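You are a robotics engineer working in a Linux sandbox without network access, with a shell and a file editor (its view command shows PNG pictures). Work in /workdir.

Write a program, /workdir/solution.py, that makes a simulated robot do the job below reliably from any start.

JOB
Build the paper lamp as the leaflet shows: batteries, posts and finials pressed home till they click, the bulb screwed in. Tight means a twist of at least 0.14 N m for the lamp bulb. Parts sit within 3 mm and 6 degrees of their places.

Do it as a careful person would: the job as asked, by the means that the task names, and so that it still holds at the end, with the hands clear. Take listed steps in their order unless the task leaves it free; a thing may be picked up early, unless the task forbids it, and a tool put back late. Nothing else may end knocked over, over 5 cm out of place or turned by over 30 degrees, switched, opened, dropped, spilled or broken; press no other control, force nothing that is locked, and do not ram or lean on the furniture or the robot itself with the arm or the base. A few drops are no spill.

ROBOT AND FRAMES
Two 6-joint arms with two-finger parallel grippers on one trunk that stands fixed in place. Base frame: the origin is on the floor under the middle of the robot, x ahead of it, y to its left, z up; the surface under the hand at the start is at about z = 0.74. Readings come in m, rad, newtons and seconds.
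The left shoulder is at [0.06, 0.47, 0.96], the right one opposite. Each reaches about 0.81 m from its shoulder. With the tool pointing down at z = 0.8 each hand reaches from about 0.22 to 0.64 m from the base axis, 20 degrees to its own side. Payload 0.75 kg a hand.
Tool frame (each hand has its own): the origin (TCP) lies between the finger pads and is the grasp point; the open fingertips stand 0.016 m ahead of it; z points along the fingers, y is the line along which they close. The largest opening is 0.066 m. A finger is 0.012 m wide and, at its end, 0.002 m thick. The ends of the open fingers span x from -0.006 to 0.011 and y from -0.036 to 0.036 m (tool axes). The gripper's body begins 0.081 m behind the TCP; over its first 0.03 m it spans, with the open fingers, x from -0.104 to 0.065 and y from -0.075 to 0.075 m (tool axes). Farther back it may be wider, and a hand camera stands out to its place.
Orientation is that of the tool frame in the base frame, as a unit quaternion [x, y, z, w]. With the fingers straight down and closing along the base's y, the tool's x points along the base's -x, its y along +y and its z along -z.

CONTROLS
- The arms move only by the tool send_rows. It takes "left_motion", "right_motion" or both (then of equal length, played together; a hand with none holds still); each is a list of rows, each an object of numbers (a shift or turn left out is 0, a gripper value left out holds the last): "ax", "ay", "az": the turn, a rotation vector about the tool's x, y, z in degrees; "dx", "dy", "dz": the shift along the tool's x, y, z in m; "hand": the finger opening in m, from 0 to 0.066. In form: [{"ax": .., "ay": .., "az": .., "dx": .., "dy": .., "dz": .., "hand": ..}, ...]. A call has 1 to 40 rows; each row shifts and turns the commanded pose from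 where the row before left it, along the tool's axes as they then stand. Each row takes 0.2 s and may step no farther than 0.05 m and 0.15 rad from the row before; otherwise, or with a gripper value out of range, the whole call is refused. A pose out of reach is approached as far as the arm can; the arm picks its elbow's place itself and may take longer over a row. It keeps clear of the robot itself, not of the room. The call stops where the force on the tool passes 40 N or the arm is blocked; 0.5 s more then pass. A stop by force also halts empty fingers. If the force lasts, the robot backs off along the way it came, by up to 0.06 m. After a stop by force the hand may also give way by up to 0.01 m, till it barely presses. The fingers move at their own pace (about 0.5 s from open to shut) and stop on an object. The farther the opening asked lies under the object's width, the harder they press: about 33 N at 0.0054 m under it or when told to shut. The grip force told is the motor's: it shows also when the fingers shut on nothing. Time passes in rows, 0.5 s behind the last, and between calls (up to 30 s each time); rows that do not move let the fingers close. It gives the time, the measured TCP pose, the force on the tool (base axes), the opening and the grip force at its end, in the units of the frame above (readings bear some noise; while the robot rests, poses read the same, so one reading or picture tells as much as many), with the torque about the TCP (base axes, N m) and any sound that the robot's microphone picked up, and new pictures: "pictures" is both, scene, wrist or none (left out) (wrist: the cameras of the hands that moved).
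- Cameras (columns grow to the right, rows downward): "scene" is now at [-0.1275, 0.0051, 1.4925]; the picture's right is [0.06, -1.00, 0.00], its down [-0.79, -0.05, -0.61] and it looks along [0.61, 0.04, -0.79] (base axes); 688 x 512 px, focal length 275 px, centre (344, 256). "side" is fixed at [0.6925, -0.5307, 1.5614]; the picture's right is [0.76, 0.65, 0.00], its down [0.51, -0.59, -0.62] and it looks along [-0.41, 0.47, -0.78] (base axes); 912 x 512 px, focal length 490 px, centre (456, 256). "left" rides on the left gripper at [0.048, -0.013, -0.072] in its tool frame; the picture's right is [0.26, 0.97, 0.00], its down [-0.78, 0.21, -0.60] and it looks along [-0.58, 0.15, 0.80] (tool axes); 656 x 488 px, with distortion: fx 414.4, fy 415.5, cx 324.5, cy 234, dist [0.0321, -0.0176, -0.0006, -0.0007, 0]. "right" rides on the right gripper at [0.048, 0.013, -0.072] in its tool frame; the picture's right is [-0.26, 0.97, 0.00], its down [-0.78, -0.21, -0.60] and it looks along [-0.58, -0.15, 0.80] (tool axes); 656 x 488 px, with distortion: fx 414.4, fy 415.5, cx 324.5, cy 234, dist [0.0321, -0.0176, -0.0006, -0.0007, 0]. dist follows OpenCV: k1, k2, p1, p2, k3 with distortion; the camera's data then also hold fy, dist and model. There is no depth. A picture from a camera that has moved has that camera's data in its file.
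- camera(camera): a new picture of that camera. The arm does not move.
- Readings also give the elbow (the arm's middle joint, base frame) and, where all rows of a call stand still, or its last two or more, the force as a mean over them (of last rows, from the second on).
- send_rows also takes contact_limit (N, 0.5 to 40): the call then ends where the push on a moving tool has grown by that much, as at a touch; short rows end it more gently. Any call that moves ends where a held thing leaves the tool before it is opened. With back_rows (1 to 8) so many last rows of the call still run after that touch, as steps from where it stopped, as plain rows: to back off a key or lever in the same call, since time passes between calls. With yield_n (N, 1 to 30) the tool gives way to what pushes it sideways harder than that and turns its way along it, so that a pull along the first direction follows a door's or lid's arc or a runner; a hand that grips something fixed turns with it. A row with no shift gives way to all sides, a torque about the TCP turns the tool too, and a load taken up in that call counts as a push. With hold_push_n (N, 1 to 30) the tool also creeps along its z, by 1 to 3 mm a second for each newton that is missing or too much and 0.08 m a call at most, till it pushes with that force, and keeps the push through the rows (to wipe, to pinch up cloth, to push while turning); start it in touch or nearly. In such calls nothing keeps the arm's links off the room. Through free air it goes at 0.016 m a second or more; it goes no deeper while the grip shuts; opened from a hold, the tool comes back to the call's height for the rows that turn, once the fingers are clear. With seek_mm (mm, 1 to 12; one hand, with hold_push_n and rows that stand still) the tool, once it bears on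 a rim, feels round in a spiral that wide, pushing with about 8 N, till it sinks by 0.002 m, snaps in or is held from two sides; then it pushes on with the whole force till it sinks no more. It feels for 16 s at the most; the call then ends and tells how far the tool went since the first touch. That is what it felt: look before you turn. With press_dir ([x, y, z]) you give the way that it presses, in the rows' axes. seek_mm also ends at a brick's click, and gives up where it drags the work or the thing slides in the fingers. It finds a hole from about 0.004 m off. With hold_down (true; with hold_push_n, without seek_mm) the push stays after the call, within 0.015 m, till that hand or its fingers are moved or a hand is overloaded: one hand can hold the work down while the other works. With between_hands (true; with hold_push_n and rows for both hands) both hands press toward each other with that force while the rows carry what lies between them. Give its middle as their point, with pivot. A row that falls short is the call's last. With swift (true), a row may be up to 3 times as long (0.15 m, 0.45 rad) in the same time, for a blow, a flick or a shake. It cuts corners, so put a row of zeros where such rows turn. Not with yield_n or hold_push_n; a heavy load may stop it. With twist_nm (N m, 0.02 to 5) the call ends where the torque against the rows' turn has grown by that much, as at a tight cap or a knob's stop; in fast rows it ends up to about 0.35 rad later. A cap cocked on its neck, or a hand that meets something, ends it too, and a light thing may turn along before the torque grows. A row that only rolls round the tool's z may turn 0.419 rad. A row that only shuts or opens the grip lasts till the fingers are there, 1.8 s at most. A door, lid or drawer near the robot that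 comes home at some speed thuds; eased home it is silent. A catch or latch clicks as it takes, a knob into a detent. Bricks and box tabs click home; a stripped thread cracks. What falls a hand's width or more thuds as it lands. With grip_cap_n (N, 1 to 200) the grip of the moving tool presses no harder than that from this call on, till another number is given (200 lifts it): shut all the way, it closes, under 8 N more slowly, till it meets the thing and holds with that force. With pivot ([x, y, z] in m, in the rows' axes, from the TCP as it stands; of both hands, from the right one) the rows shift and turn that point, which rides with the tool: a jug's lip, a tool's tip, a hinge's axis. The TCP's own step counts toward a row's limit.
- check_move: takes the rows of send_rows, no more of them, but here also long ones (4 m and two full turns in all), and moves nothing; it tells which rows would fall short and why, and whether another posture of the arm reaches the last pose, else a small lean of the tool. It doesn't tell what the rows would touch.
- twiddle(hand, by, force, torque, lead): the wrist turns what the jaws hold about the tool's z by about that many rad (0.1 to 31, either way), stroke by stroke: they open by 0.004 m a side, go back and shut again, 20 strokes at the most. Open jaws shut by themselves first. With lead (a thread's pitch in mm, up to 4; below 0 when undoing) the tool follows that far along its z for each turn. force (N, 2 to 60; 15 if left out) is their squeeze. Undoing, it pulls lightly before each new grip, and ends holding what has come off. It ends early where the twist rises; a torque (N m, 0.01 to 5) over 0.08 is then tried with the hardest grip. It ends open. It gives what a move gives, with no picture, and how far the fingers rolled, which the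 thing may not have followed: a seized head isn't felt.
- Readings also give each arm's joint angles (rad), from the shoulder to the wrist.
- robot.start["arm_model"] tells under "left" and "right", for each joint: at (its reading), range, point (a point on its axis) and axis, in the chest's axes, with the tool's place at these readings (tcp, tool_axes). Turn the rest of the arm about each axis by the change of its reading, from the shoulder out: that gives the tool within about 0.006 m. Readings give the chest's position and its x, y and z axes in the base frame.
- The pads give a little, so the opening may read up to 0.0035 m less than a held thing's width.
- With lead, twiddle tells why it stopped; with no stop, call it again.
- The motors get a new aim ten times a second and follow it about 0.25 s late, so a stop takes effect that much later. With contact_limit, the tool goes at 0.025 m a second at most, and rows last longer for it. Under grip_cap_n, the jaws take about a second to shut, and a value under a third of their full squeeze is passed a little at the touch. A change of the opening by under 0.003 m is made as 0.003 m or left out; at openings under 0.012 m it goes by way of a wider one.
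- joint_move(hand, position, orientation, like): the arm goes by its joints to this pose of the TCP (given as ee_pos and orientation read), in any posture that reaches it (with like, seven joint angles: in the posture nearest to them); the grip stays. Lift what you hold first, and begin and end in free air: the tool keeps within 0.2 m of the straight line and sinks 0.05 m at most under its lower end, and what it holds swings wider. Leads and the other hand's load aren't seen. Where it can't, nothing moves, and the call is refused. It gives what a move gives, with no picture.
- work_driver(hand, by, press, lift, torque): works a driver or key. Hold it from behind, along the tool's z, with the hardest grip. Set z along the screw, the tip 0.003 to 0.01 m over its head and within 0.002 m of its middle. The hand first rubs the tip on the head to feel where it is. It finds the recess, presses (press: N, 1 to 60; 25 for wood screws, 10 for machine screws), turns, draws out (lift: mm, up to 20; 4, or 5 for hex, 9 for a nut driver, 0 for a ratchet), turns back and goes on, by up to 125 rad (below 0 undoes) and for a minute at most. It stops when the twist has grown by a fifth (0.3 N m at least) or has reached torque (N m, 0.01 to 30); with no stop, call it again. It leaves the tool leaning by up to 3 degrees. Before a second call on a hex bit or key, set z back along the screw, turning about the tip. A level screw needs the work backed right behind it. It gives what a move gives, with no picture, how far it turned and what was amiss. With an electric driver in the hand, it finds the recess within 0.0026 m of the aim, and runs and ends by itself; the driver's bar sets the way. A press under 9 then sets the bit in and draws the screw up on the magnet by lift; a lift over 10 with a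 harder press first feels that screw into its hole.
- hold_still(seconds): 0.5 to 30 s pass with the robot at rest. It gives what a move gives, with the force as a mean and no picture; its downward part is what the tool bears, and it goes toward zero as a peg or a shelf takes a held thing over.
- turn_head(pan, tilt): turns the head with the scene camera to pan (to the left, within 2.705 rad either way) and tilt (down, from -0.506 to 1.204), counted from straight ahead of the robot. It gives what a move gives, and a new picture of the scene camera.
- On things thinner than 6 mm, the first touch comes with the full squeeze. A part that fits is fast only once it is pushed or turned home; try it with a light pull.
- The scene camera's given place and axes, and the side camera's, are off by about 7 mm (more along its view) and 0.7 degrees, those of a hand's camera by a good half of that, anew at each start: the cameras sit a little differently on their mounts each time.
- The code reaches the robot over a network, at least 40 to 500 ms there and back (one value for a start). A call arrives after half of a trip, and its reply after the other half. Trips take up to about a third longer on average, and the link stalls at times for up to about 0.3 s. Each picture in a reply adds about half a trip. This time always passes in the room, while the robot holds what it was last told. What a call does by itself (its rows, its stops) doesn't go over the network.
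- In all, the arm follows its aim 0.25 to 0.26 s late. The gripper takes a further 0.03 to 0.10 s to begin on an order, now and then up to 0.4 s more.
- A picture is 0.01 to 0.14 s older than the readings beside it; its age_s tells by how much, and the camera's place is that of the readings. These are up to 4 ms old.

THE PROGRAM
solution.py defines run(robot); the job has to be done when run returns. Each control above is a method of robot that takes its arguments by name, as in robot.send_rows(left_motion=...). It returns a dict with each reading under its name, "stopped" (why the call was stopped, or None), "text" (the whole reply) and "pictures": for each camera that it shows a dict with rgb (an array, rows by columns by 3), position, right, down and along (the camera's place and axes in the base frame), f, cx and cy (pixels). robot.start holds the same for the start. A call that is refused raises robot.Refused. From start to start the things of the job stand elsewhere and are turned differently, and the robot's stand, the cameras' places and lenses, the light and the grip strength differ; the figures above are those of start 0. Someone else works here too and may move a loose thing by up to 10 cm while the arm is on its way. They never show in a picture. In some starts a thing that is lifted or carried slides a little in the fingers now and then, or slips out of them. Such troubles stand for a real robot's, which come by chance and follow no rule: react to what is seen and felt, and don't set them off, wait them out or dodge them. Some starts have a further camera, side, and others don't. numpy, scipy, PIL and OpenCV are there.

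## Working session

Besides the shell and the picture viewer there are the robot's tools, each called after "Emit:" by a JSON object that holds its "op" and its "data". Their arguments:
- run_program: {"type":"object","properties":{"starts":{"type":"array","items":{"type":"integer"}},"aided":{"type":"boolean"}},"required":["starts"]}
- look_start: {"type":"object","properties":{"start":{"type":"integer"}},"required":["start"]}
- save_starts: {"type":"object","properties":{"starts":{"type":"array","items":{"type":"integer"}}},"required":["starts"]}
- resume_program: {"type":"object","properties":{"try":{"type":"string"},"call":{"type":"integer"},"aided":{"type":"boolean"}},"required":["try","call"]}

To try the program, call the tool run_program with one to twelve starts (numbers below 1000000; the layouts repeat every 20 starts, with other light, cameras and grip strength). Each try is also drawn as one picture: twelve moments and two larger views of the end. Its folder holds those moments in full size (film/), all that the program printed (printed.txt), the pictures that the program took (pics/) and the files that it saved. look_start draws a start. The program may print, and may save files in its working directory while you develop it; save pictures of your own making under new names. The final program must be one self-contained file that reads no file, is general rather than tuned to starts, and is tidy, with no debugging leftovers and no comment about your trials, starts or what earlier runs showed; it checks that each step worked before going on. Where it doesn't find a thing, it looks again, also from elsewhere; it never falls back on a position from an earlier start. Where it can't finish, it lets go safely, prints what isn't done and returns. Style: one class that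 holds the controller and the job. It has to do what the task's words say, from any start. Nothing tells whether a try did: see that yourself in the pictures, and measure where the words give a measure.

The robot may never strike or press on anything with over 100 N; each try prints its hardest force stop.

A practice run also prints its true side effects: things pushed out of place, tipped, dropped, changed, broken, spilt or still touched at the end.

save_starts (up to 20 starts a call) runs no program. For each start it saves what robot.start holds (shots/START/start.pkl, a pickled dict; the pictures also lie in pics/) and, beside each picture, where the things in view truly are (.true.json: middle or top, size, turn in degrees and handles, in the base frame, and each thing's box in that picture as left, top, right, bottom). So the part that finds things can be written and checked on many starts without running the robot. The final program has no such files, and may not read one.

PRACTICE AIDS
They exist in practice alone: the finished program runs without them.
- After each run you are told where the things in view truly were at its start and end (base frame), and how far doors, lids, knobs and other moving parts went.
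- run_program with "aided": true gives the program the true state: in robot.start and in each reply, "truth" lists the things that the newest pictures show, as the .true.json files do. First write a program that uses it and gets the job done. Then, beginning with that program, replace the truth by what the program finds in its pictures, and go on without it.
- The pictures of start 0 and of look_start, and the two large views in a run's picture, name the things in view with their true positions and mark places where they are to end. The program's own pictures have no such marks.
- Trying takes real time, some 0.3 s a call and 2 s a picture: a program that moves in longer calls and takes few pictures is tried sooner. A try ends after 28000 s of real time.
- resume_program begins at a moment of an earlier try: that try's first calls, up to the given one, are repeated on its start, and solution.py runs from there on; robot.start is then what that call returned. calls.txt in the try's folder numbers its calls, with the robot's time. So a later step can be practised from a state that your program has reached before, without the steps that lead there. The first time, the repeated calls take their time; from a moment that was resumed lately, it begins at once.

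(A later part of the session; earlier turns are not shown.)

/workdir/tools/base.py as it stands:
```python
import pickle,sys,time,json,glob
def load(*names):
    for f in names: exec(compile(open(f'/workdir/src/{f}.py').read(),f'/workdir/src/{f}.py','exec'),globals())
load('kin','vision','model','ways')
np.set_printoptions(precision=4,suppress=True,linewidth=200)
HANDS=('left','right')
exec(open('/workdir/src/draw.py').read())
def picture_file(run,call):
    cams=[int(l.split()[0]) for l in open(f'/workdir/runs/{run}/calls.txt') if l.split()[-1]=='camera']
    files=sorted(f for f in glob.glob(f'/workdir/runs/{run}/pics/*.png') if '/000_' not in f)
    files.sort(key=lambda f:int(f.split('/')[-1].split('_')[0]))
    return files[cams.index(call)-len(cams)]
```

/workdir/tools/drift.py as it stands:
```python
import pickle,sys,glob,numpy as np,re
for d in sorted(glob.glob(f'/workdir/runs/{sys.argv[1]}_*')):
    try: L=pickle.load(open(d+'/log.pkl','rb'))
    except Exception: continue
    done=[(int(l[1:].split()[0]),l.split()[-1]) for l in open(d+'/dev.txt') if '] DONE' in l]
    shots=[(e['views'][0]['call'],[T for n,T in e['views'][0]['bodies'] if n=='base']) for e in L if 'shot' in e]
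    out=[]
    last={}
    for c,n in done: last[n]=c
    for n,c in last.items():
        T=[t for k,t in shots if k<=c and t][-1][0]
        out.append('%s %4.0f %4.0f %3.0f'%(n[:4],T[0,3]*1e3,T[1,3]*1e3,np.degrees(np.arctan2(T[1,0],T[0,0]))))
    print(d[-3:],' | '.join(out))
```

```bash
cd /workdir && cat src/exp11.py; cat tools/ed.py; cat tools/dry.py; cat tools/dryall.sh; cat tools/load.py; nproc; free -m; df -h /workdir | tail -1
```

```text
def experiment(b):
    hold=max(b.holds_on(b.base),key=lambda h:h.merit+(h.arm.name=='left')); arm=hold.arm; other=b.other(arm)
    b.park(other); b.grasp(arm,b.base,hold.grip)
    other.course=[]; arm.course=[arm.tool.T]
    b.view(other,apply(b.base.T,(-0.05,-0.05*other.side,0.02)),0.25,other.side*1.0,0.35)
    def see(tag):
        b.loosen(b.base,variances(0.003,0.003,0.003,0.02,0.02,0.12))
        r=b.look(arm,other,focus=[b.base]); b.note(tag,'base',b.base.T[:3,3]*1e3,logm(b.base.T[:3,:3]),'tool',arm.tool.T[:3,3]*1e3,np.arctan2(arm.tool.T[1,1],arm.tool.T[0,1]),b.reply[arm.name+'_force'],b.reply[arm.name+'_wrist_torque'],arm.width)
    see('held'); start=arm.tool.T.copy(); C=shift(*b.base.T[:3,3])
    for f in (3,6,9):
        b.glide(arm,shift(0,0,0.003)@start,step=0.002,rest=2,force=-f,free=False); see(f'pull {f}')
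        if b.base.T[2,3]>0.002: break
    for t in (0.1,0.2,0.3):
        b.glide(arm,shift(0,0,0.003)@C@pose(rz(t))@inverse(C)@start,step=0.003,rest=2,force=-f,free=False); see(f'turn {t}')
    b.glide(arm,C@pose(rz(t))@inverse(C)@start,step=0.002,rest=2,free=False); see('down')
    b.let_go(arm); see('free')
def run(robot): guarded(Dev.restore(robot,'/workdir/runs/015_start103/state_60.pkl'),experiment)
def sub(f,a,b,n=1):
    f='/workdir/'+(f if '/' in f else 'src/'+f); s=open(f).read(); assert s.count(a)>=1,(f,a); assert n==0 or s.count(a)==n,(f,a,s.count(a)); open(f,'w').write(s.replace(a,b))
def between(f,a,b,new):
    f='/workdir/src/'+f; s=open(f).read(); i=s.index(a); j=s.index(b,i); open(f,'w').write(s[:i]+new+s[j:])
# kinematic dry run from the true places: dry.py START [NCHARS]
import pickle,sys,os,json,glob
K=int(sys.argv[1]); d='/tmp/dry/start'+sys.argv[1]; os.makedirs(d,exist_ok=True); os.chdir(d)
exec(compile(open('/workdir/solution.py').read(),'/workdir/solution.py','exec'))
class Fake:
    class Refused(Exception): pass
    def __init__(s,k):
        s.start=pickle.load(open(f'/workdir/shots/{k}/start.pkl','rb')); s.r={k:v for k,v in s.start.items() if k not in('pictures','arm_model')}; s.r['text']=''
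        s.sh={h:shift(*np.add(s.start['chest position'],s.start['arm_model'][h]['point'][1])) for h in SIDE}; s.T={h:forward(SIDE[h],np.delete(s.start[h+'_joint angles'],2)) for h in SIDE}
    def joint_move(s,hand,like,**k):
        s.T[hand]=forward(SIDE[hand],np.delete(like,2)); return s.send_rows()
    def camera(s,camera): return {'pictures':{camera:s.start['pictures'][camera]}}
    def send_rows(s,left_motion=None,right_motion=None,**k):
        for h,rows in(('left',left_motion),('right',right_motion)):
            for r in rows or []:
                d=np.array([r.get(k,0) for k in('dx','dy','dz','ax','ay','az')],float); d[3:]=np.radians(d[3:]); s.T[h]=s.T[h]@nudge(d); s.r['clock']+=0.2
                if 'hand' in r: s.r[h+'_grip_width']=r['hand'] or s.kind.width
            s.r[h+'_ee_pos']=(s.sh[h]@s.T[h])[:3,3]; s.r[h+'_joint angles']=np.insert(backward(SIDE[h],s.T[h]),2,0)
        s.r['clock']+=0.7
        return dict(s.r)
SAG*=0; FRICTION*=0; STIFFNESS*=1e6
def look(s,*a,**k): s.robot.r.r['clock']+=0.3*len(a); s.pics=getattr(s,'pics',0)+len(a); return Record(good=True,sights=[Record(view=None)])
Dev.look=look; Dev.borne_out=lambda *a,**k:True; Dev.reconsider=lambda *a:False; Dev.checkpoint=lambda *a:None
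Dev.pin_down=lambda s,arms,*a: look(s,*arms)
support=lambda *a:(1,100)
op=Dev.press
def press(s,arm,f): op(s,arm,f); s.clicked=f>9
Dev.press=press
og=Dev.shut
def shut(s,arm,kind): s.robot.r.kind=kind; return og(s,arm,kind)
Dev.shut=shut
ost=Dev.stroke
def stroke(s,arm,bulb):
    q=arm.tool.T.copy(); ost(s,arm,bulb); a=abs(logm(arm.tool.T[:3,:3]@q[:3,:3].T)[2]); bulb.T[2,3]-=a*0.00048
    if bulb.T[2,3]<0.031: bulb.T[2,3]=0.031; return 0.5
    return 0.1
Dev.stroke=stroke
def survey(s):
    if 'STATE' in os.environ:
        o=Dev.restore(s.robot.r,'/workdir/runs/'+os.environ['STATE']); keep={k:getattr(s,k) for k in('robot','out','berth')}; vars(s).update(vars(o)); vars(s).update(keep)
        for arm in s.arms: arm.learnt*=0; arm.anchored=True; arm.aim=arm.joints; s.robot.r.T[arm.name]=forward(arm.side,arm.joints); s.robot.r.r[arm.name+'_grip_width']=arm.width
        return
    th={}
    for f in glob.glob(f'/workdir/shots/{K}/pics/*.true.json'):
        for t in json.load(open(f))['things']: th[t['name'],tuple(t['centre'])]=t
    fr=[t for t in th.values() if t['name']=='top frame'][0]['centre']; s.stand=shift(-fr[0],0.22-fr[1],-TABLE_HEIGHT)
    for kind,T in LAYOUT: s.add_part(kind,T.copy(),variances(kind.play))
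    s.base=s.parts[0]
    for t in th.values():
        kind={'lamp roof':ROOF,'lamp bulb':BULB,'lamp battery':BATTERY,'brass finial':FINIAL}.get(t['name'])
        if kind:
            yaw=np.radians(t['yaw']); rng=np.random.default_rng(K+len(s.parts)+int(os.environ.get('SEED',0))*100)
            for i in range(50):
                R=rz(yaw if t['tilt']<5 else yaw+rng.choice([-1,1])*np.pi/2 if kind is BATTERY else rng.uniform(0,7))@ry(np.radians(t['tilt']))
                T=pose(R,apply(s.stand,t['centre']))@shift(0,0,-t['size'][2]/2)
                if gap(moved(T,shell(kind.boxes,0.01)),s.surroundings(s.left,s.fixtures[:1],other_arm=False))>0: break
            s.add_part(kind,T,np.eye(6)*1e-6,loose=True)
    if s.wanted(): s.add_part(FINIAL,pose(rz(K)@LYING,(0.07,-0.43,0.005)) if K in(3,7,9,14) else shift(0.07,-0.33,0),np.eye(6)*1e-6,loose=True)
    for arm in s.arms: arm.tool.T=s.tool_at(arm,arm.joints)
    for arm in s.arms: s.park(arm)
Dev.survey=survey
on=Dev.note
Dev.note=lambda s,*a: on(s,*a) if 'V' in os.environ or a[0] not in('base share','misfit','closed','at part','pressed','lift','stroke') else None
osv=Dev.save
Dev.save=lambda s:(s.note('pics',s.pics),osv(s))
DRY=True
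run(Fake(K))
print(open('dev.txt').read()[-int(sys.argv[2]):])
#!/bin/bash
# dryall.sh "starts"
cd /workdir
echo $1 | tr ' ' '\n' | xargs -P2 -I{} sh -c "python3 tools/dry.py {} 1 >/dev/null 2>&1"
for k in $1; do f=/tmp/dry/start$k/dev.txt; echo "$k: $(grep -c DONE $f) done $(grep -c TAKE $f) takes $(grep -c 'STEP lay' $f) lay $(grep -c 'STEP pass' $f) pass $(grep -c 'no observer' $f) noobs $(grep -c ROOM $f) room | $(grep -E '^[A-Za-z]*Error' $f) $(grep SETBACK $f | cut -d' ' -f4- | uniq -c | tr -s ' \n' ' ') | $(grep pics $f) $(tail -1 $f | cut -d' ' -f3-4)"; done
# exec this, then b=state('015_start101/state_82.pkl')
import os,sys
os.makedirs('/tmp/st',exist_ok=True); os.chdir('/tmp/st')
exec(compile(open('/workdir/solution.py').read(),'/workdir/solution.py','exec'))
def state(p): return Dev.restore(Record(Refused=ValueError),'/workdir/runs/'+p)
2
               total        used        free      shared  buff/cache   available
Mem:            3984         373        3496          13         371        3611
Swap:              0           0           0
/dev/vda        252G  6.3G   75G   8% /
```

```bash
cd /workdir && grep -n "ROOM\|ease\|base \|SETBACK\|REPLY" runs/017_start137/dev.txt | head -80; sed -n 1,400p src/vision.py | head -360
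```

```text
29:[47 78] ease -0.4
57:[82 147] base share 0.8552 620.8
129:[140 200] REPLY send_rows heard: snap
142:[148 205] SETBACK no battery is within reach
144:[148 205] SETBACK no battery is within reach
146:[148 205] SETBACK no battery is within reach
148:[148 205] SETBACK no battery is within reach
174:[186 288] base share 0.8846 444.3
185:[196 298] REPLY send_rows heard: snap
207:[215 324] ease -0.4
208:[215 324] ROOM [-0.041  0.012  0.   ] [0.   0.   0.46] 0.1466
209:[218 334] see 66 l [0.7, -0.3, 0.6, 1.0, 1.6, -0.1] 0.85/410 base 0.91/249 [0.1, 0.1, 0.0, 0.0, -0.0, -1.3]
210:[220 336] see 67 l [0.2, -0.1, 0.1, 0.2, 0.1, 0.1] 0.77/304 base 0.82/198 [0.1, -0.0, 0.0, 0.0, -0.0, 0.3]
213:[226 343] REPLY send_rows stopped in row 3 (left hand): the force on the tool passed its limit at 40 N (the readings are from after the stop); the commanded pose is now the measured one
214:[227 344] REPLY send_rows stopped in row 3 (left hand): the force on the tool passed its limit at 40 N (the readings are from after the stop); the commanded pose is now the measured one
215:[233 356] see 68 l [0.0, 0.0, 0.0, 0.0, 0.0, 0.0] 0.37/855 base 0.02/437 [0.0, 0.0, 0.0, 0.0, 0.0, 0.0]
219:[233 356] see 69 l [0.2, 0.2, 0.0, 0.8, 0.0, -1.1] 0.90/836 base 0.96/414 [-0.2, -0.2, 0.0, 0.0, 0.0, 1.5]
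220:[233 356] base [-0.0012 -0.0006  0.0003] [ 0.     -0.0002  0.2053]
223:[239 372] base share 0.923 575.7
241:[263 415] see 75 r [0.0, -0.3, 0.0, -0.2, -0.3, 0.8] 0.79/547 base 0.88/172 [-0.6, 0.0, -0.0, -0.2, -0.1, 0.9] bulb 0.39/92 [0.1, 0.1, -0.4, 1.0, -1.1, -0.0]
245:[272 428] see 76 r [0.0, -0.2, 0.0, -0.0, -0.2, 0.6] 0.80/538 base 0.89/168 [-0.2, -0.1, 0.0, -0.1, -0.0, -0.8] bulb 0.46/89 [0.0, 0.1, -0.4, 1.4, -0.7, 0.1]
249:[281 441] see 77 r [0.1, -0.2, -0.0, 0.2, -0.2, 0.4] 0.81/548 base 0.90/171 [0.1, 0.0, -0.0, -0.1, -0.0, 0.8] bulb 0.43/90 [-0.0, 0.0, -0.3, 1.9, 0.0, 0.0]
253:[290 454] see 78 r [0.1, -0.2, 0.0, -0.0, 0.2, 0.2] 0.81/540 base 0.90/170 [-0.2, -0.1, -0.0, -0.1, 0.0, -2.2] bulb 0.44/88 [0.0, 0.0, -0.5, 0.6, -0.7, -0.1]
257:[299 467] see 79 r [0.2, -0.2, 0.0, -0.0, -0.2, 0.5] 0.80/536 base 0.92/169 [-0.1, 0.2, 0.0, -0.1, 0.0, 1.0] bulb 0.40/87 [0.0, 0.0, -0.3, 0.1, -0.2, -0.0]
261:[308 480] see 80 r [0.1, -0.2, 0.1, -0.1, 0.1, 0.5] 0.80/537 base 0.93/169 [-0.4, -0.4, 0.0, -0.1, -0.0, 0.4] bulb 0.44/86 [0.0, 0.0, -0.3, 0.1, -0.3, 0.1]
265:[317 492] see 81 r [0.0, -0.1, 0.1, -0.0, 0.0, 0.4] 0.78/545 base 0.92/168 [0.0, 0.1, 0.0, -0.1, -0.0, -1.0] bulb 0.45/85 [0.0, 0.0, -0.4, 0.6, -0.4, 0.1]
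269:[326 506] see 82 r [0.0, -0.1, 0.0, -0.2, 0.1, 0.4] 0.79/547 base 0.90/168 [0.1, -0.0, 0.0, -0.0, -0.0, 1.2] bulb 0.45/85 [0.0, 0.0, -0.4, 0.3, 0.2, 0.0]
273:[335 518] see 83 r [-0.1, -0.1, -0.0, -0.2, 0.0, 0.6] 0.80/514 base 0.89/170 [-0.1, 0.0, -0.0, -0.0, -0.0, -0.2] bulb 0.39/84 [0.0, 0.0, -0.4, 0.1, -0.6, 0.1]
277:[344 531] see 84 r [0.0, -0.1, 0.1, -0.2, -0.1, 0.5] 0.81/534 base 0.88/169 [0.1, -0.2, 0.0, -0.0, -0.0, -0.3] bulb 0.41/85 [0.0, 0.0, -0.4, 0.2, 0.1, 0.1]
281:[353 544] see 85 r [0.0, -0.1, -0.0, 0.1, 0.2, -0.0] 0.81/515 base 0.88/171 [0.0, 0.1, -0.0, -0.0, 0.0, -0.7] bulb 0.41/83 [0.0, 0.0, -0.4, -0.0, -0.2, 0.1]
285:[362 556] see 86 r [-0.1, -0.0, -0.1, -0.3, -0.1, 0.4] 0.79/519 base 0.90/167 [0.0, -0.1, -0.0, -0.0, 0.0, 0.1] bulb 0.41/83 [0.0, 0.0, -0.4, 0.3, -0.4, 0.1]
289:[371 569] see 87 r [-0.0, -0.1, 0.2, -0.4, -1.7, 1.2] 0.81/496 base 0.90/166 [-0.1, -0.0, 0.0, -0.0, 0.0, -1.5] bulb 0.41/83 [0.0, 0.0, -0.2, 0.3, -0.7, 0.1]
293:[380 582] see 88 r [0.1, -0.0, 0.1, -0.2, 0.5, 0.2] 0.82/495 base 0.89/169 [-0.4, -0.2, 0.0, -0.0, 0.0, 2.2] bulb 0.43/85 [0.0, 0.0, -0.4, 0.1, -0.4, 0.1]
297:[389 595] see 89 r [-0.1, 0.1, -0.1, -0.5, -0.0, 0.3] 0.81/488 base 0.89/164 [-0.0, -0.2, -0.0, -0.0, 0.0, 0.6] bulb 0.39/83 [0.0, 0.0, -0.4, 0.6, 0.0, 0.1]
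301:[398 608] see 90 r [-0.0, -0.0, 0.0, -0.2, 0.1, 0.5] 0.82/488 base 0.90/163 [0.1, 0.0, 0.0, -0.0, 0.0, -0.3] bulb 0.37/83 [0.0, 0.0, -0.4, -0.1, -0.3, 0.0]
305:[407 621] see 91 r [-0.0, -0.1, -0.1, -0.1, 0.3, 0.3] 0.80/471 base 0.89/160 [-0.0, 0.2, -0.0, -0.0, 0.0, 0.2] bulb 0.38/81 [0.0, 0.0, -0.4, 0.2, -0.4, -0.0]
309:[416 634] see 92 r [-0.0, -0.1, 0.0, -0.2, 0.1, 0.5] 0.83/467 base 0.94/153 [0.0, 0.1, 0.0, -0.0, 0.0, -0.5] bulb 0.38/78 [0.0, 0.0, -0.4, -0.0, -0.3, 0.0]
313:[425 647] see 93 r [-0.1, -0.0, -0.0, -0.1, 0.1, 0.3] 0.82/460 base 0.93/152 [0.1, -0.2, -0.0, -0.0, 0.0, 0.4] bulb 0.40/75 [0.0, 0.0, -0.4, 0.2, 0.0, 0.1]
317:[434 660] see 94 r [0.0, -0.0, 0.0, -0.2, 0.1, 0.4] 0.84/450 base 0.94/147 [0.0, 0.2, 0.0, -0.0, 0.0, 0.4] bulb 0.38/73 [0.0, 0.0, -0.4, -0.1, -0.1, 0.0]
321:[443 673] see 95 r [0.1, -0.0, -0.0, -0.2, -0.0, 0.2] 0.79/451 base 0.92/154 [0.2, -0.1, 0.0, -0.0, 0.0, 0.7] bulb 0.39/74 [0.0, 0.0, -0.4, 0.2, -0.4, -0.0]
325:[452 686] see 96 r [-0.0, -0.1, -0.0, -0.1, 0.2, 0.4] 0.80/450 base 0.93/152 [-0.0, 0.1, -0.0, -0.0, 0.0, -1.9] bulb 0.39/73 [0.0, 0.0, -0.3, -0.1, -0.2, -0.1]
329:[461 699] see 97 r [-0.1, 0.1, -0.0, -0.3, 0.2, 0.1] 0.81/454 base 0.91/154 [-0.0, -0.3, 0.0, -0.0, 0.0, -1.2] bulb 0.41/73 [0.0, -0.0, -0.3, 0.4, 0.1, -0.0]
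333:[470 712] see 98 r [0.1, -0.1, 0.1, -0.1, 0.3, 0.3] 0.81/444 base 0.92/153 [0.0, 0.0, 0.0, -0.0, 0.0, 0.3] bulb 0.37/73 [0.0, 0.0, -0.0, -0.0, -0.2, -0.0]
349:[491 764] base share 0.8128 256.1
362:[501 775] REPLY send_rows heard: snap
383:[524 818] base share 0.9238 218.3
394:[534 829] REPLY send_rows heard: snap
419:[557 869] base share 0.8879 205.8
433:[567 880] REPLY send_rows heard: snap
456:[593 931] base share 0.6939 288.3
469:[607 947] REPLY send_rows heard: snap
478:[615 953] SETBACK no panel is within reach
480:[615 953] SETBACK no panel is within reach
482:[615 953] SETBACK no panel is within reach
484:[615 953] SETBACK no panel is within reach
486:[615 953] SETBACK no panel is within reach
488:[615 953] SETBACK no panel is within reach
490:[615 953] SETBACK no panel is within reach
492:[615 953] SETBACK no panel is within reach
494:[615 953] SETBACK no panel is within reach
496:[615 953] SETBACK no panel is within reach
498:[615 953] SETBACK no panel is within reach
500:[615 953] SETBACK no panel is within reach
502:[615 953] SETBACK no panel is within reach
503:[615 953] SETBACK panel 1 could not be put in


# ---------------------------------------------------------------- solid models and their edges in pictures

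# Each material's colour beside the mat's (log red/blue, log green excess, log brightness), and how far it strays.
MATERIALS = {
    'any': ((0.43, 0.01, -0.2), (0.4, 0.1, 0.6)),
    'mat': ((0.0, 0.0, 0.0), (0.06, 0.02, 0.3)),
    'table': ((0.25, 0.06, 0.23), (0.08, 0.05, 0.28)),
    'wood': ((0.74, -0.07, -0.66), (0.26, 0.03, 0.35)),
    'pine': ((0.77, 0.05, -0.55), (0.17, 0.03, 0.38)),
    'hole': ((0.95, -0.08, -1.75), (0.35, 0.07, 0.6)),
    'white': ((0.34, 0.02, 0.3), (0.08, 0.018, 0.3)),
    'paper': ((0.52, 0.04, -0.15), (0.12, 0.03, 0.45)),
    'brass': ((1.15, 0.28, -0.55), (0.45, 0.12, 0.45)),
    'label': ((0.93, 0.2, -0.08), (0.17, 0.06, 0.22)),
    'green': ((-0.03, 0.52, -0.5), (0.13, 0.15, 0.3)),
    'copper': ((1.0, 0.1, -0.5), (0.38, 0.08, 0.45)),
    'steel': ((0.3, 0.01, -0.45), (0.12, 0.03, 0.5)),
    'finger': ((0.29, 0.0, -1.2), (0.12, 0.03, 0.38)),
}
MATERIAL = {name: i for i, name in enumerate(MATERIALS)}
COLOUR, SPREAD = (np.array(part) for part in zip(*MATERIALS.values()))


def loft(rings, material, traced=True, spacing=0.00213):
    """A convex solid through a stack of like polygons, with sample points along its edges."""
    rings = np.asarray(rings, float)
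    k, n = rings.shape[:2]
    ahead = np.roll(rings, -1, 1)
    normals = np.cross(ahead[1:] - rings[:-1], rings[1:] - ahead[:-1]).reshape(-1, 3)
    anchors = ((rings[:-1] + rings[1:] + ahead[:-1] + ahead[1:]) / 4).reshape(-1, 3)
    caps = [np.cross(rings[j] - rings[j].mean(0), ahead[j] - rings[j].mean(0)).sum(0) for j in (0, -1)]
    normals, anchors = np.vstack([normals, caps]), np.vstack([anchors, rings[[0, -1]].mean(1)])
    normals *= np.sign(((anchors - rings.mean((0, 1))) * normals).sum(1))[:, None]
    normals /= np.linalg.norm(normals, axis=1)[:, None]
    planes = np.c_[normals, -(normals * anchors).sum(1)]
    sides = np.arange((k - 1) * n).reshape(k - 1, n)
    stack = np.vstack([np.full(n, sides.size), sides, np.full(n, sides.size + 1)])
    first = np.r_[np.roll(sides, 1, 1).ravel(), stack[:-1].ravel()]
    second = np.r_[sides.ravel(), stack[1:].ravel()]
    start = np.vstack([rings[:-1].reshape(-1, 3), rings.reshape(-1, 3)])
    span = np.vstack([rings[1:].reshape(-1, 3), ahead.reshape(-1, 3)]) - start
    length = np.linalg.norm(span, axis=1)
    count = np.ceil(length / spacing).astype(int) * traced
    edge = np.repeat(np.arange(len(count)), count)
    part = (np.arange(len(edge)) - (np.cumsum(count) - count)[edge] + 0.5) / count[edge]
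    return Record(planes=planes, corners=rings.reshape(-1, 3), material=MATERIAL[material],
                  points=start[edge] + part[:, None] * span[edge], steps=span[edge] / count[edge, None],
                  faces=np.stack([planes[first[edge]], planes[second[edge]]], 1))


def rectangle(x0, x1, y0, y1, z):
    return [(x0, y0, z), (x1, y0, z), (x1, y1, z), (x0, y1, z)]


def block(x, y, sx, sy, z0, z1, material, **options):
    return loft([rectangle(x - sx / 2, x + sx / 2, y - sy / 2, y + sy / 2, z) for z in (z0, z1)], material, **options)


def lathe(x, y, profile, material, sides=24, **options):
    """A convex solid of revolution from (radius, height) pairs."""
    turn = np.arange(sides) * 2 * np.pi / sides
    grow = 2 / (1 + np.cos(np.pi / sides))
    return loft([np.c_[x + grow * r * np.cos(turn), y + grow * r * np.sin(turn), np.full(sides, z)]
                 for r, z in profile], material, **options)


def shape(solids):
    faces = np.concatenate([s.faces for s in solids])
    return Record(solids=solids, points=np.concatenate([s.points for s in solids]), faces=faces,
                  steps=np.concatenate([s.steps for s in solids]),
                  crease=(faces[:, 0, :3] * faces[:, 1, :3]).sum(1) < 0.8)


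def node(T=None, parent=None, model=None):
    """A frame that rides on another, and the rigid thing that it carries."""
    return Record(T=np.eye(4) if T is None else T, parent=parent, model=model, slot=None)


def placed(frame):
    return frame.T if frame.parent is None else placed(frame.parent) @ frame.T


def among(thing, things):
    return any(thing is other for other in things)


def rides_on(frame, carrier):
    return frame is not None and (frame is carrier or rides_on(frame.parent, carrier))


def make_view(picture, camera):
    """A picture freed of distortion, with the frame of its camera."""
    rgb = picture['rgb'].astype(np.float32)
    K = np.array([[picture['f'], 0, picture['cx']], [0, picture.get('fy', picture['f']), picture['cy']], [0, 0, 1]])
    K[:2, 2] -= 0.5
    if 'dist' in picture:
        maps = cv2.initUndistortRectifyMap(K, np.asarray(picture['dist'], float), None, K, rgb.shape[1::-1], cv2.CV_32FC1)
        rgb = cv2.remap(rgb, *maps, cv2.INTER_CUBIC, borderMode=cv2.BORDER_REPLICATE).clip(0, 255)
    r, g, b = np.log(cv2.GaussianBlur(rgb, (0, 0), 0.9) + 6).transpose(2, 0, 1)
    return Record(rgb=rgb, tone=np.dstack([r - b, g - (r + b) / 2, (r + g + b) / 3]), camera=camera,
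                  f=K.diagonal()[:2].copy(), centre=K[:2, 2], size=np.array(rgb.shape[1::-1]))


def pixels(view, points):
    """Pixel places of points that are given in the camera's frame."""
    return points[..., :2] / np.maximum(points[..., 2:], 1e-4) * view.f + view.centre


def cast(view, bodies, uv):
    """Depth, material, face normal and body number of what the model shows at these pixels."""
    rays = np.c_[(uv - view.centre) / view.f, np.ones(len(uv))]
    depth, material = np.full(len(uv), 9.0), np.zeros(len(uv), int)
    normal, owner = np.zeros((len(uv), 3)), np.full(len(uv), -1)
    to_camera = inverse(placed(view.camera))
    u, v = uv[:, 0].copy(), uv[:, 1].copy()
    for number, body in enumerate(bodies):
        T = to_camera @ placed(body)
        for solid in body.model.solids:
            corners = apply(T, solid.corners)
            if corners[:, 2].max() < 0.005:
                continue
            if corners[:, 2].min() < 0.005:
                near = np.arange(len(uv))
            else:
                outline = pixels(view, corners)
                low, high = outline.min(0), outline.max(0)
                if (high < 0).any() or (low > view.size).any():
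                    continue
                near = np.flatnonzero((u >= low[0]) & (u <= high[0]) & (v >= low[1]) & (v <= high[1]))
            if not len(near):
                continue
            n = solid.planes[:, :3] @ T[:3, :3].T
            slope = rays[near] @ n.T
            reach = (n @ T[:3, 3] - solid.planes[:, 3]) / np.where(np.abs(slope) < 1e-12, 1e-12, slope)
            entries = np.where(slope < 0, reach, -9.0)
            face = entries.argmax(1)
            entry = entries[np.arange(len(near)), face]
            hit = (entry < np.where(slope < 0, 9.0, reach).min(1)) & (entry > 0) & (entry < depth[near])
            near = near[hit]
            depth[near], material[near], normal[near], owner[near] = entry[hit], solid.material, n[face[hit]], number
    return depth, material, normal, owner


def edges(view, bodies, traced):
    """The edges of the traced bodies that the view should show, with the material on either side."""
    to_camera = inverse(placed(view.camera))
    found = [[np.zeros((0, *size), kind) for size, kind in (((), int), ((3,), float), ((3,), float), ((2,), float), ((2,), float))]]
    for number, body in enumerate(bodies):
        if not among(body, traced):
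            continue
        T, model = to_camera @ placed(body), body.model
        front = model.faces @ np.r_[inverse(T)[:3, 3], 1] > 0
        index = np.flatnonzero((front[:, 0] != front[:, 1]) | (front[:, 0] & model.crease))
        points = apply(T, model.points[index])
        uv = pixels(view, points)
        along = pixels(view, points + model.steps[index] @ T[:3, :3].T) - uv
        keep = (points[:, 2] > 0.02) & (uv > 5).all(1) & (uv < view.size - 6).all(1) & (np.hypot(*along.T) > 0.25)
        found.append([a[keep] for a in (np.full(len(index), number), model.points[index], points, uv, along)])
    body, local, points, uv, along = (np.concatenate(part) for part in zip(*found))
    length = np.hypot(*along.T)
    normal = np.c_[-along[:, 1], along[:, 0]] / length[:, None]
    shifts = (0, 1.5, -1.5, 3.5, -3.5)
    depth, material, face, owner = (a.reshape(len(shifts), len(uv), *a.shape[1:]) for a in
                                    cast(view, bodies, np.vstack([uv + s * normal for s in shifts])))
    z = points[:, 2]
    bend = (face[1] * face[2]).sum(1) < 0.75
    differs = material[1] != material[2]
    hidden = (owner[1:] != body) & (depth[1:] < z - 0.012)
    keep = (depth[0] > z - 0.0008) & ~hidden.any(0) & (differs | bend | (np.abs(depth[1] - depth[2]) > 0.008))
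    keep &= (owner[1] == body) | (owner[2] == body)
    wide = (material[3] == material[1]) & (material[4] == material[2])
    weight = np.minimum(length / 4, 1.0) * np.where(differs, 1.0, 0.4) * np.where(wide, 1.0, 0.5)
    gap = COLOUR[material[1]] - COLOUR[material[2]]
    probe = gap / (SPREAD[material[1]] ** 2 + SPREAD[material[2]] ** 2)
    probe /= np.maximum((probe * gap).sum(1), 1e-9)[:, None]
    blind = (material[1:3] == MATERIAL['any']).any(0)
    return Record(view=view, bodies=bodies, body=body[keep], local=local[keep], normal=normal[keep],
                  weight=weight[keep], probe=probe[keep], differs=differs[keep], blind=blind[keep])


def project(seen, free):
    """Where the edge points fall in the picture, and how they move with each free frame."""
    view = seen.view
    world = np.zeros((len(seen.body), 3))
    for number in np.unique(seen.body):
        world[seen.body == number] = apply(placed(seen.bodies[number]), seen.local[seen.body == number])
    C = placed(view.camera)
    points = apply(inverse(C), world)
    z = np.maximum(points[:, 2], 1e-3)
    lens = (C[:3, :2].T[None] - (points[:, :2] / z[:, None])[:, :, None] * C[:3, 2]) * (view.f / z[:, None])[:, :, None]
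    J = np.zeros((len(z), 2, 6 * len(free)))
    for k, frame in enumerate(free):
        sign = np.array([rides_on(b, frame) for b in seen.bodies], float)[seen.body] - rides_on(view.camera, frame)
        F = placed(frame)
        J[:, :, 6 * k:6 * k + 3] = lens @ F[:3, :3]
        J[:, :, 6 * k + 3:6 * k + 6] = np.cross((world - F[:3, 3])[:, None], lens) @ F[:3, :3]
        J[:, :, 6 * k:6 * k + 6] *= sign[:, None, None]
    return pixels(view, points), J


def sample(image, uv):
    """The image at any array of pixel places."""
    flat = uv.reshape(-1, 2).astype(np.float32)
    rows = np.pad(flat, ((0, -len(flat) % 1024), (0, 0))).reshape(-1, 1024, 2)
    if not len(flat):
        return np.zeros(uv.shape[:-1] + image.shape[2:], np.float32)
    values = cv2.remap(image, rows, None, cv2.INTER_LINEAR, borderMode=cv2.BORDER_REPLICATE)
    return values.reshape(-1, *image.shape[2:])[:len(flat)].reshape(uv.shape[:-1] + image.shape[2:])


def contrast(tone, uv, seen, pick, reach):
    """How much of the expected change of colour is there across the picked edges at these places, up to 1."""
    change = sample(tone, uv + reach * seen.normal[pick]) - sample(tone, uv - reach * seen.normal[pick])
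    expected = (change * seen.probe[pick]).sum(-1)
    return np.clip(np.where(seen.blind[pick], 0.7 * np.abs(expected).clip(0, 0.8), expected), -0.3, 0.8) / 0.8


def match(seen, uv, reach):
    """For each edge point the offsets along its normal of the three best edges nearby, and their merit."""
    t = np.arange(-reach - 2.5, reach + 2.6, 0.5)
    line = uv[:, None] + t[None, :, None] * seen.normal[:, None]
    side = np.c_[seen.normal[:, 1], -seen.normal[:, 0]][:, None] * 1.2
    rgb = sum(sample(seen.view.rgb, line + k * side) for k in (-1, 0, 1)) / 3
    tone = sample(seen.view.tone, line)
    slope = np.linalg.norm(rgb[:, 3:] + rgb[:, 2:-1] - rgb[:, 1:-2] - rgb[:, :-3], axis=2)
    slope = (slope[:, 1:] + slope[:, :-1])[:, 2:-2] / 4
    level = rgb[:, 4:-4].mean(2)
    agree = ((tone[:, 8:] - tone[:, :-8]) * seen.probe[:, None]).sum(2)
    merit = np.clip((slope - 2.5) / (0.1 * level + 5), 0, 1)
    merit *= np.where(seen.differs[:, None], np.clip((agree - 0.08) / 0.35, 0.6 * seen.blind[:, None], 1), 0.8)
    before, here, after = slope[:, :-2], slope[:, 1:-1], slope[:, 2:]
    merit = merit[:, 1:-1] * ((here > before) & (here >= after))
    merit *= np.sqrt(np.minimum(here / (0.6 * (here * (merit > 0)).max(1, keepdims=True) + 1e-6), 1))
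    place = t[5:-5] + 0.25 * (before - after) / np.minimum(before - 2 * here + after, -1e-6)
    best = np.argsort(-merit, 1)[:, :3]
    return np.take_along_axis(np.where(merit > 0, place, 0), best, 1), np.take_along_axis(merit, best, 1)


def search(sights, free, covariance, rng):
    """Moves the free frames to the best match of colour edges within their uncertainty."""
    parts = []
    for seen in sights:
        pick = np.flatnonzero(seen.differs)
        uv, J = project(seen, free)
        pick = pick[np.abs(J[pick]).sum((1, 2)) > 0]
        if len(pick):
            pick = rng.choice(pick, min(len(pick), 350), replace=False, p=seen.weight[pick] / seen.weight[pick].sum())
            parts.append((seen, pick, uv[pick], J[pick]))
    if not parts:
        return
    root = np.linalg.cholesky(covariance)
    moves = np.concatenate([J @ root for *_, J in parts])
    strength, axes = np.linalg.eigh(np.einsum('nia,nib->ab', moves, moves) / len(moves))
    size = np.sqrt(np.maximum(strength, 1e-9))
    best, width = np.zeros((1, len(size))), np.ones(len(size)) * 1.3
    for blur in (9.0, 5.0, 3.0, 2.0, 1.5):
        if blur > 2 and size.max() < 0.8 * blur:
            continue
        trials = np.vstack([best, best[rng.integers(len(best), size=500)] + rng.normal(size=(500, len(size))) * width])
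        score = -0.003 * (trials ** 2).sum(1)
        for seen, pick, uv, J in parts:
            tone = cv2.GaussianBlur(seen.view.tone, (0, 0), blur / 2)
            places = uv + (trials @ (J @ root @ axes).reshape(-1, len(size)).T).reshape(len(trials), -1, 2)
            score += contrast(tone, places, seen, pick, blur).sum(1) / len(moves)
        best, width = trials[np.argsort(-score)[:6]], np.minimum(0.6 * blur / size, 0.5)
    step = root @ axes @ best[0]
    for k, frame in enumerate(free):
        frame.T = frame.T @ nudge(step[6 * k:6 * k + 6])


def fit(scenes, free, start, covariance, reaches=(6, 4, 2.5)):
    """Fits the free frames to the pictures. Each scene is (view, bodies in it, bodies whose edges count)."""
    prior = np.linalg.inv(covariance)
    for turn, reach in enumerate(reaches):
        if turn != 1:
            sights = [edges(*scene) for scene in scenes]
        rows, places, merits, weights = [], [], [], []
        for seen in sights:
            uv, J = project(seen, free)
            place, merit = match(seen, uv, reach)
            rows.append(np.einsum('ni,nia->na', seen.normal, J))
            places.append(place), merits.append(merit), weights.append(seen.weight)
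        A, place, merit, weight = (np.concatenate(part) for part in (rows, places, merits, weights))
        drift = np.concatenate([offset(T, frame.T) for T, frame in zip(start, free)])
        step, every = np.zeros(len(drift)), np.arange(len(A))
        for scale in np.geomspace(reach * 0.6, max(reach * 0.25, 0.7), 8):
            error = place - (A @ step)[:, None]
            trust = merit / (1 + (error / scale) ** 2) ** 2
            choice = trust.argmax(1)
            w = weight * trust[every, choice] * 0.25
            information = (A.T * w) @ A + prior
            step = np.linalg.solve(information, (A.T * w) @ place[every, choice] - prior @ drift)
        for k, frame in enumerate(free):
            frame.T = frame.T @ nudge(step[6 * k:6 * k + 6])
    miss = place[every, choice] - A @ step
    good = merit[every, choice] * (np.abs(miss) < 1.3)
    for seen, part in zip(sights, np.split(np.c_[miss, good], np.cumsum([len(s.body) for s in sights])[:-1])):
        seen.miss, seen.good = part.T
    return Record(sights=sights, covariance=np.linalg.inv(information))


def support(result, bodies=None):
    """The share of these bodies' colour edges that the pictures bear out, and the amount of such edges."""
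    total = found = 0.0
    for seen in result.sights:
        chosen = np.array([bodies is None or among(body, bodies) for body in seen.bodies])[seen.body]
        weight = seen.weight * chosen * seen.differs
        total, found = total + weight.sum(), found + weight @ seen.good
    return found / max(total, 1e-9), total


def unlikeness(view, uv):
    """How badly the colour at these pixels suits each material."""
    strays = (sample(view.tone, uv)[..., None, :] - view.balance - COLOUR) / SPREAD
    return (strays ** 2).sum(-1) / 2 + np.log(SPREAD).sum(1)


def surround(view, bodies, spot, radius):
    """The pixels round a spot, with what the model shows there so far."""
    middle = apply(inverse(placed(view.camera)), spot)
    steps = np.linspace(-1, 1, 56) * radius / middle[2] * view.f[0] * np.linalg.norm(middle) / middle[2]
    uv = pixels(view, middle) + np.stack(np.meshgrid(steps, steps), -1).reshape(-1, 2)
    depth, material, _, _ = cast(view, bodies, uv)
    depth[(uv < 0).any(1) | (uv > view.size - 1).any(1)] = 0
    cost = unlikeness(view, uv)
    cost = np.minimum(cost - cost.min(1, keepdims=True), 4) / 4
    return Record(view=view, uv=uv, depth=depth, cost=cost, plain=cost[np.arange(len(uv)), material])


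def explains(patch, body):
    """How many pixels of a patch a further body explains, less those against it; how many show it; how many could."""
    depth, material, _, owner = cast(patch.view, [body], patch.uv)
    shown = np.flatnonzero(depth < patch.depth)
    return (patch.plain[shown] - patch.cost[shown, material[shown]]).sum(), len(shown), (owner == 0).sum()


def climb(merit, x, steps):
    """The best place near x by a search along the axes with shrinking steps."""
    best = merit(x)
    for scale in (1, 1, 1, 0.5, 0.5, 0.25):
        for step in np.diag(steps * scale)[steps > 0]:
            best, x = max([(best, x)] + [(merit(y), y) for y in (x + step, x - step)], key=lambda pair: pair[0])
    return x
```

```bash
cd /workdir && python3 tools/drift.py 017 2>&1 | tail -30; grep -n "stroke\|misfit bulb" runs/017_start123/dev.txt | head -50; cat tools/replay.py
```

```text
101 batt    2   -0  -7 | bulb   -2   -4  -5 | post   -3   -4  -6 | pane   -3   -3  -6 | fram   -3   -3  -6 | fini   -4   -4  -6 | roof   -4   -4  -6
122 batt   -0    1  15 | bulb   -3    5  14 | post   -4    6  14 | pane   -2    6  13 | fram   -2    6  13 | fini   -3    5  13 | roof   -3    5  13
123 batt  -13   11  21 | bulb  -38   30  10 | post  -38   29  10 | pane  -38   29  10 | fram  -38   29  10 | fini  -39   28  10 | roof  -39   28  10
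124 batt    1   -0  -0 | bulb    1   -1   2 | post    1    0   1 | pane    1    0   1 | fram    1   -0   1 | fini    1   -1   2 | roof    1   -1   2
126 batt    0    0   0 | bulb   -0    2  -1 | post   -0    5  -1 | pane   -1    5  -1 | fram   -1    5  -1 | fini   -1    5  -1 | roof   -1    5  -1
130 batt  -13   13  17 | bulb  -14   13  17 | post  -15   15  17 | pane  -14   15  18 | fram  -14   15  18 | fini  -13   15  19 | roof  -13   15  19
132 batt    1   12  16 | bulb    3    5 -11 | post    3    6 -10 | pane    3    6 -10 | fram    3    6 -11 | fini    2    5 -10 | roof    2    5 -10
135 batt    0   -0  -0 | bulb   -2   -5   0 | post   -3   -3  -0 | pane   -3   -3  -0 | fram   -3   -3  -0 | fini   -3   -5  -1 | roof   -3   -5  -1
137 batt    0    0   0 | bulb   -2   -2  12 | post   -3   -1  11
139 batt    1    0  -0 | bulb  -10    7  -1 | post  -11    8  -1 | pane  -11   12   1 | fram  -11   12   1 | fini  -10   14   3 | roof  -10   14   3
275:[297 460] misfit bulb [ 0.3 -0.8 20.2] [-11.   3.  -6.]
278:[300 464] misfit bulb [0.1 0.3 8.4] [-1.  3. -8.]
279:[300 464] misfit bulb [0.1 0.3 8.4] [-1.  3. -8.]
280:[300 464] misfit bulb [0.1 0.3 8.4] [-1.  3. -8.]
282:[303 469] misfit bulb [-2.5 -0.9  5.8] [ -1.  14. -11.]
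283:[303 469] misfit bulb [-2.5 -0.9  5.8] [ -1.  14. -11.]
284:[303 469] misfit bulb [-2.5 -0.9  5.8] [ -1.  14. -11.]
289:[312 495] stroke 12 0.1374 [-26.9, 17.7, 11.5] [-0.16 -0.29  0.27] 0.0387
292:[316 500] misfit bulb [ 0.8 -0.3  7.2] [ 1.  4. -0.]
294:[321 510] stroke 12 0.1807 [-28.6, 16.5, 3.6] [-0.04 -0.11  0.25] 0.0381
296:[325 515] misfit bulb [ 0.8 -0.3  6.6] [ 1.  3. -0.]
298:[330 526] stroke 12 0.1567 [-26.9, 14.0, 1.2] [-0.24 -0.1   0.23] 0.0381
300:[334 531] misfit bulb [ 0.8 -0.3  5.9] [ 1.  3. -1.]
302:[339 541] stroke 12 0.2018 [-28.0, 16.6, 2.7] [-0.2  -0.18  0.31] 0.0384
304:[343 546] misfit bulb [ 0.7 -0.2  5.1] [ 2.  2. -1.]
306:[348 556] stroke 12 0.1931 [-27.1, 14.3, 2.2] [-0.2  -0.1   0.27] 0.0381
308:[352 561] misfit bulb [ 0.7 -0.2  4.5] [ 2.  2. -1.]
310:[357 571] stroke 12 0.1342 [-26.7, 15.2, 2.2] [ 0.02 -0.18  0.22] 0.0381
312:[361 576] misfit bulb [ 0.7 -0.2  3.8] [ 2.  2. -1.]
314:[366 586] stroke 12 0.2386 [-29.0, 16.5, 3.8] [-0.14 -0.13  0.33] 0.0381
316:[370 592] misfit bulb [ 0.7 -0.2  3.1] [ 2.  1. -1.]
318:[375 602] stroke 13 0.1871 [-28.4, 16.1, 2.6] [-0.27 -0.1   0.28] 0.0381
320:[379 608] misfit bulb [ 0.7 -0.2  2.5] [ 0.  1. -1.]
322:[384 617] stroke 13 0.1534 [-29.8, 17.9, 3.5] [-0.24 -0.19  0.27] 0.0381
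324:[388 623] misfit bulb [ 0.7 -0.2  1.7] [ 0.  1. -1.]
326:[393 633] stroke 13 0.1908 [-30.3, 16.6, 3.6] [-0.01 -0.2   0.29] 0.0384
328:[397 639] misfit bulb [ 0.7 -0.2  1.2] [-0. -0. -1.]
330:[402 649] stroke 13 0.1199 [-29.9, 17.9, 4.0] [ 0.01 -0.35  0.26] 0.0381
332:[406 655] misfit bulb [ 0.7 -0.2  0.3] [-0. -1. -0.]
334:[411 665] stroke 13 0.5219 [-27.0, 13.4, 1.8] [-0.17 -0.15  0.67] 0.0381
336:[415 671] misfit bulb [ 0.7 -0.2 -0.2] [-0. -1.  0.]
338:[420 681] stroke 13 0.1138 [-10.1, 0.0, 5.2] [0.12 0.07 0.09] 0.0313
340:[424 687] misfit bulb [ 0.6 -0.2 -0.3] [-1. -1.  0.]
342:[429 695] stroke 4 0.2407 [14.9, -17.6, -7.3] [0.39 0.13 0.35] 0.0381
344:[433 699] misfit bulb [ 0.6 -0.2 -0.5] [-1. -2.  0.]
346:[438 707] stroke 4 0.1931 [14.5, -17.0, -6.2] [0.38 0.09 0.3 ] 0.0381
348:[442 710] misfit bulb [ 0.7 -0.2 -0.3] [-1. -2.  0.]
350:[447 718] stroke 4 0.2278 [17.9, -18.1, -7.6] [0.39 0.13 0.33] 0.0381
352:[451 722] misfit bulb [ 0.7 -0.2 -0.4] [-1. -3.  1.]
356:[458 731] misfit bulb [ 0.7 -0.2 -0.4] [-1. -3.  1.]
357:[458 731] misfit bulb [ 0.7 -0.2 -0.4] [-1. -3.  1.]
358:[458 731] misfit bulb [ 0.7 -0.2 -0.4] [-1. -3.  1.]
363:[466 744] stroke 16 0.5813 [-23.9, 15.6, 6.4] [-0.07 -0.28  0.7 ] 0.0384
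365:[470 750] misfit bulb [ 0.4 -0.  -0.1] [-1. -6. -0.]
367:[473 758] stroke 16 0.6194 [-24.9, 15.7, 5.7] [-0.11 -0.31  0.75] 0.0387
369:[477 764] misfit bulb [0.5 0.  0. ] [-0. -7. -0.]
# replay helpers: shots(run) -> log entries; scene_of(run,entry,view_index) -> view,bodies
exec(open('/workdir/tools/base.py').read())
KINDS={k.name:k for k in (GROUND,HOLDERS,BASE,POST,PANEL,FRAME,BATTERY,BULB,FINIAL,ROOF,GRIPPER)}
def shots(run): return {e['shot']:e for e in pickle.load(open(f'/workdir/runs/{run}/log.pkl','rb')) if 'shot' in e}
def scene_of(run,v):
    f=picture_file(run,v['call']); j=json.load(open(f.replace('.png','.json'))); j['rgb']=cv2.imread(f)[...,::-1]
    view=make_view(j,node(v['C'].copy())); bodies=[]; k=0; g=0
    for n,T in v['bodies']:
        if n=='finger': bodies.append(node(T.copy(),None,FINGERS[k%2])); k+=1
        elif n=='gripper':
            if HANDS[g]!=v['h']: bodies.append(node(T.copy(),None,GRIPPER))
            g+=1
        else: bodies.append(node(T.copy(),None,KINDS[n]))
    return view,bodies
def grid_of(view,bodies,step=3):
    grid=np.stack(np.meshgrid(*(np.arange(1.0,n-1,step) for n in view.size)),-1)
    d,m,_,o=cast(view,bodies,grid.reshape(-1,2)); s=grid.shape[:2]
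    return sample(view.tone,grid),m.reshape(s),o.reshape(s),d.reshape(s)
```

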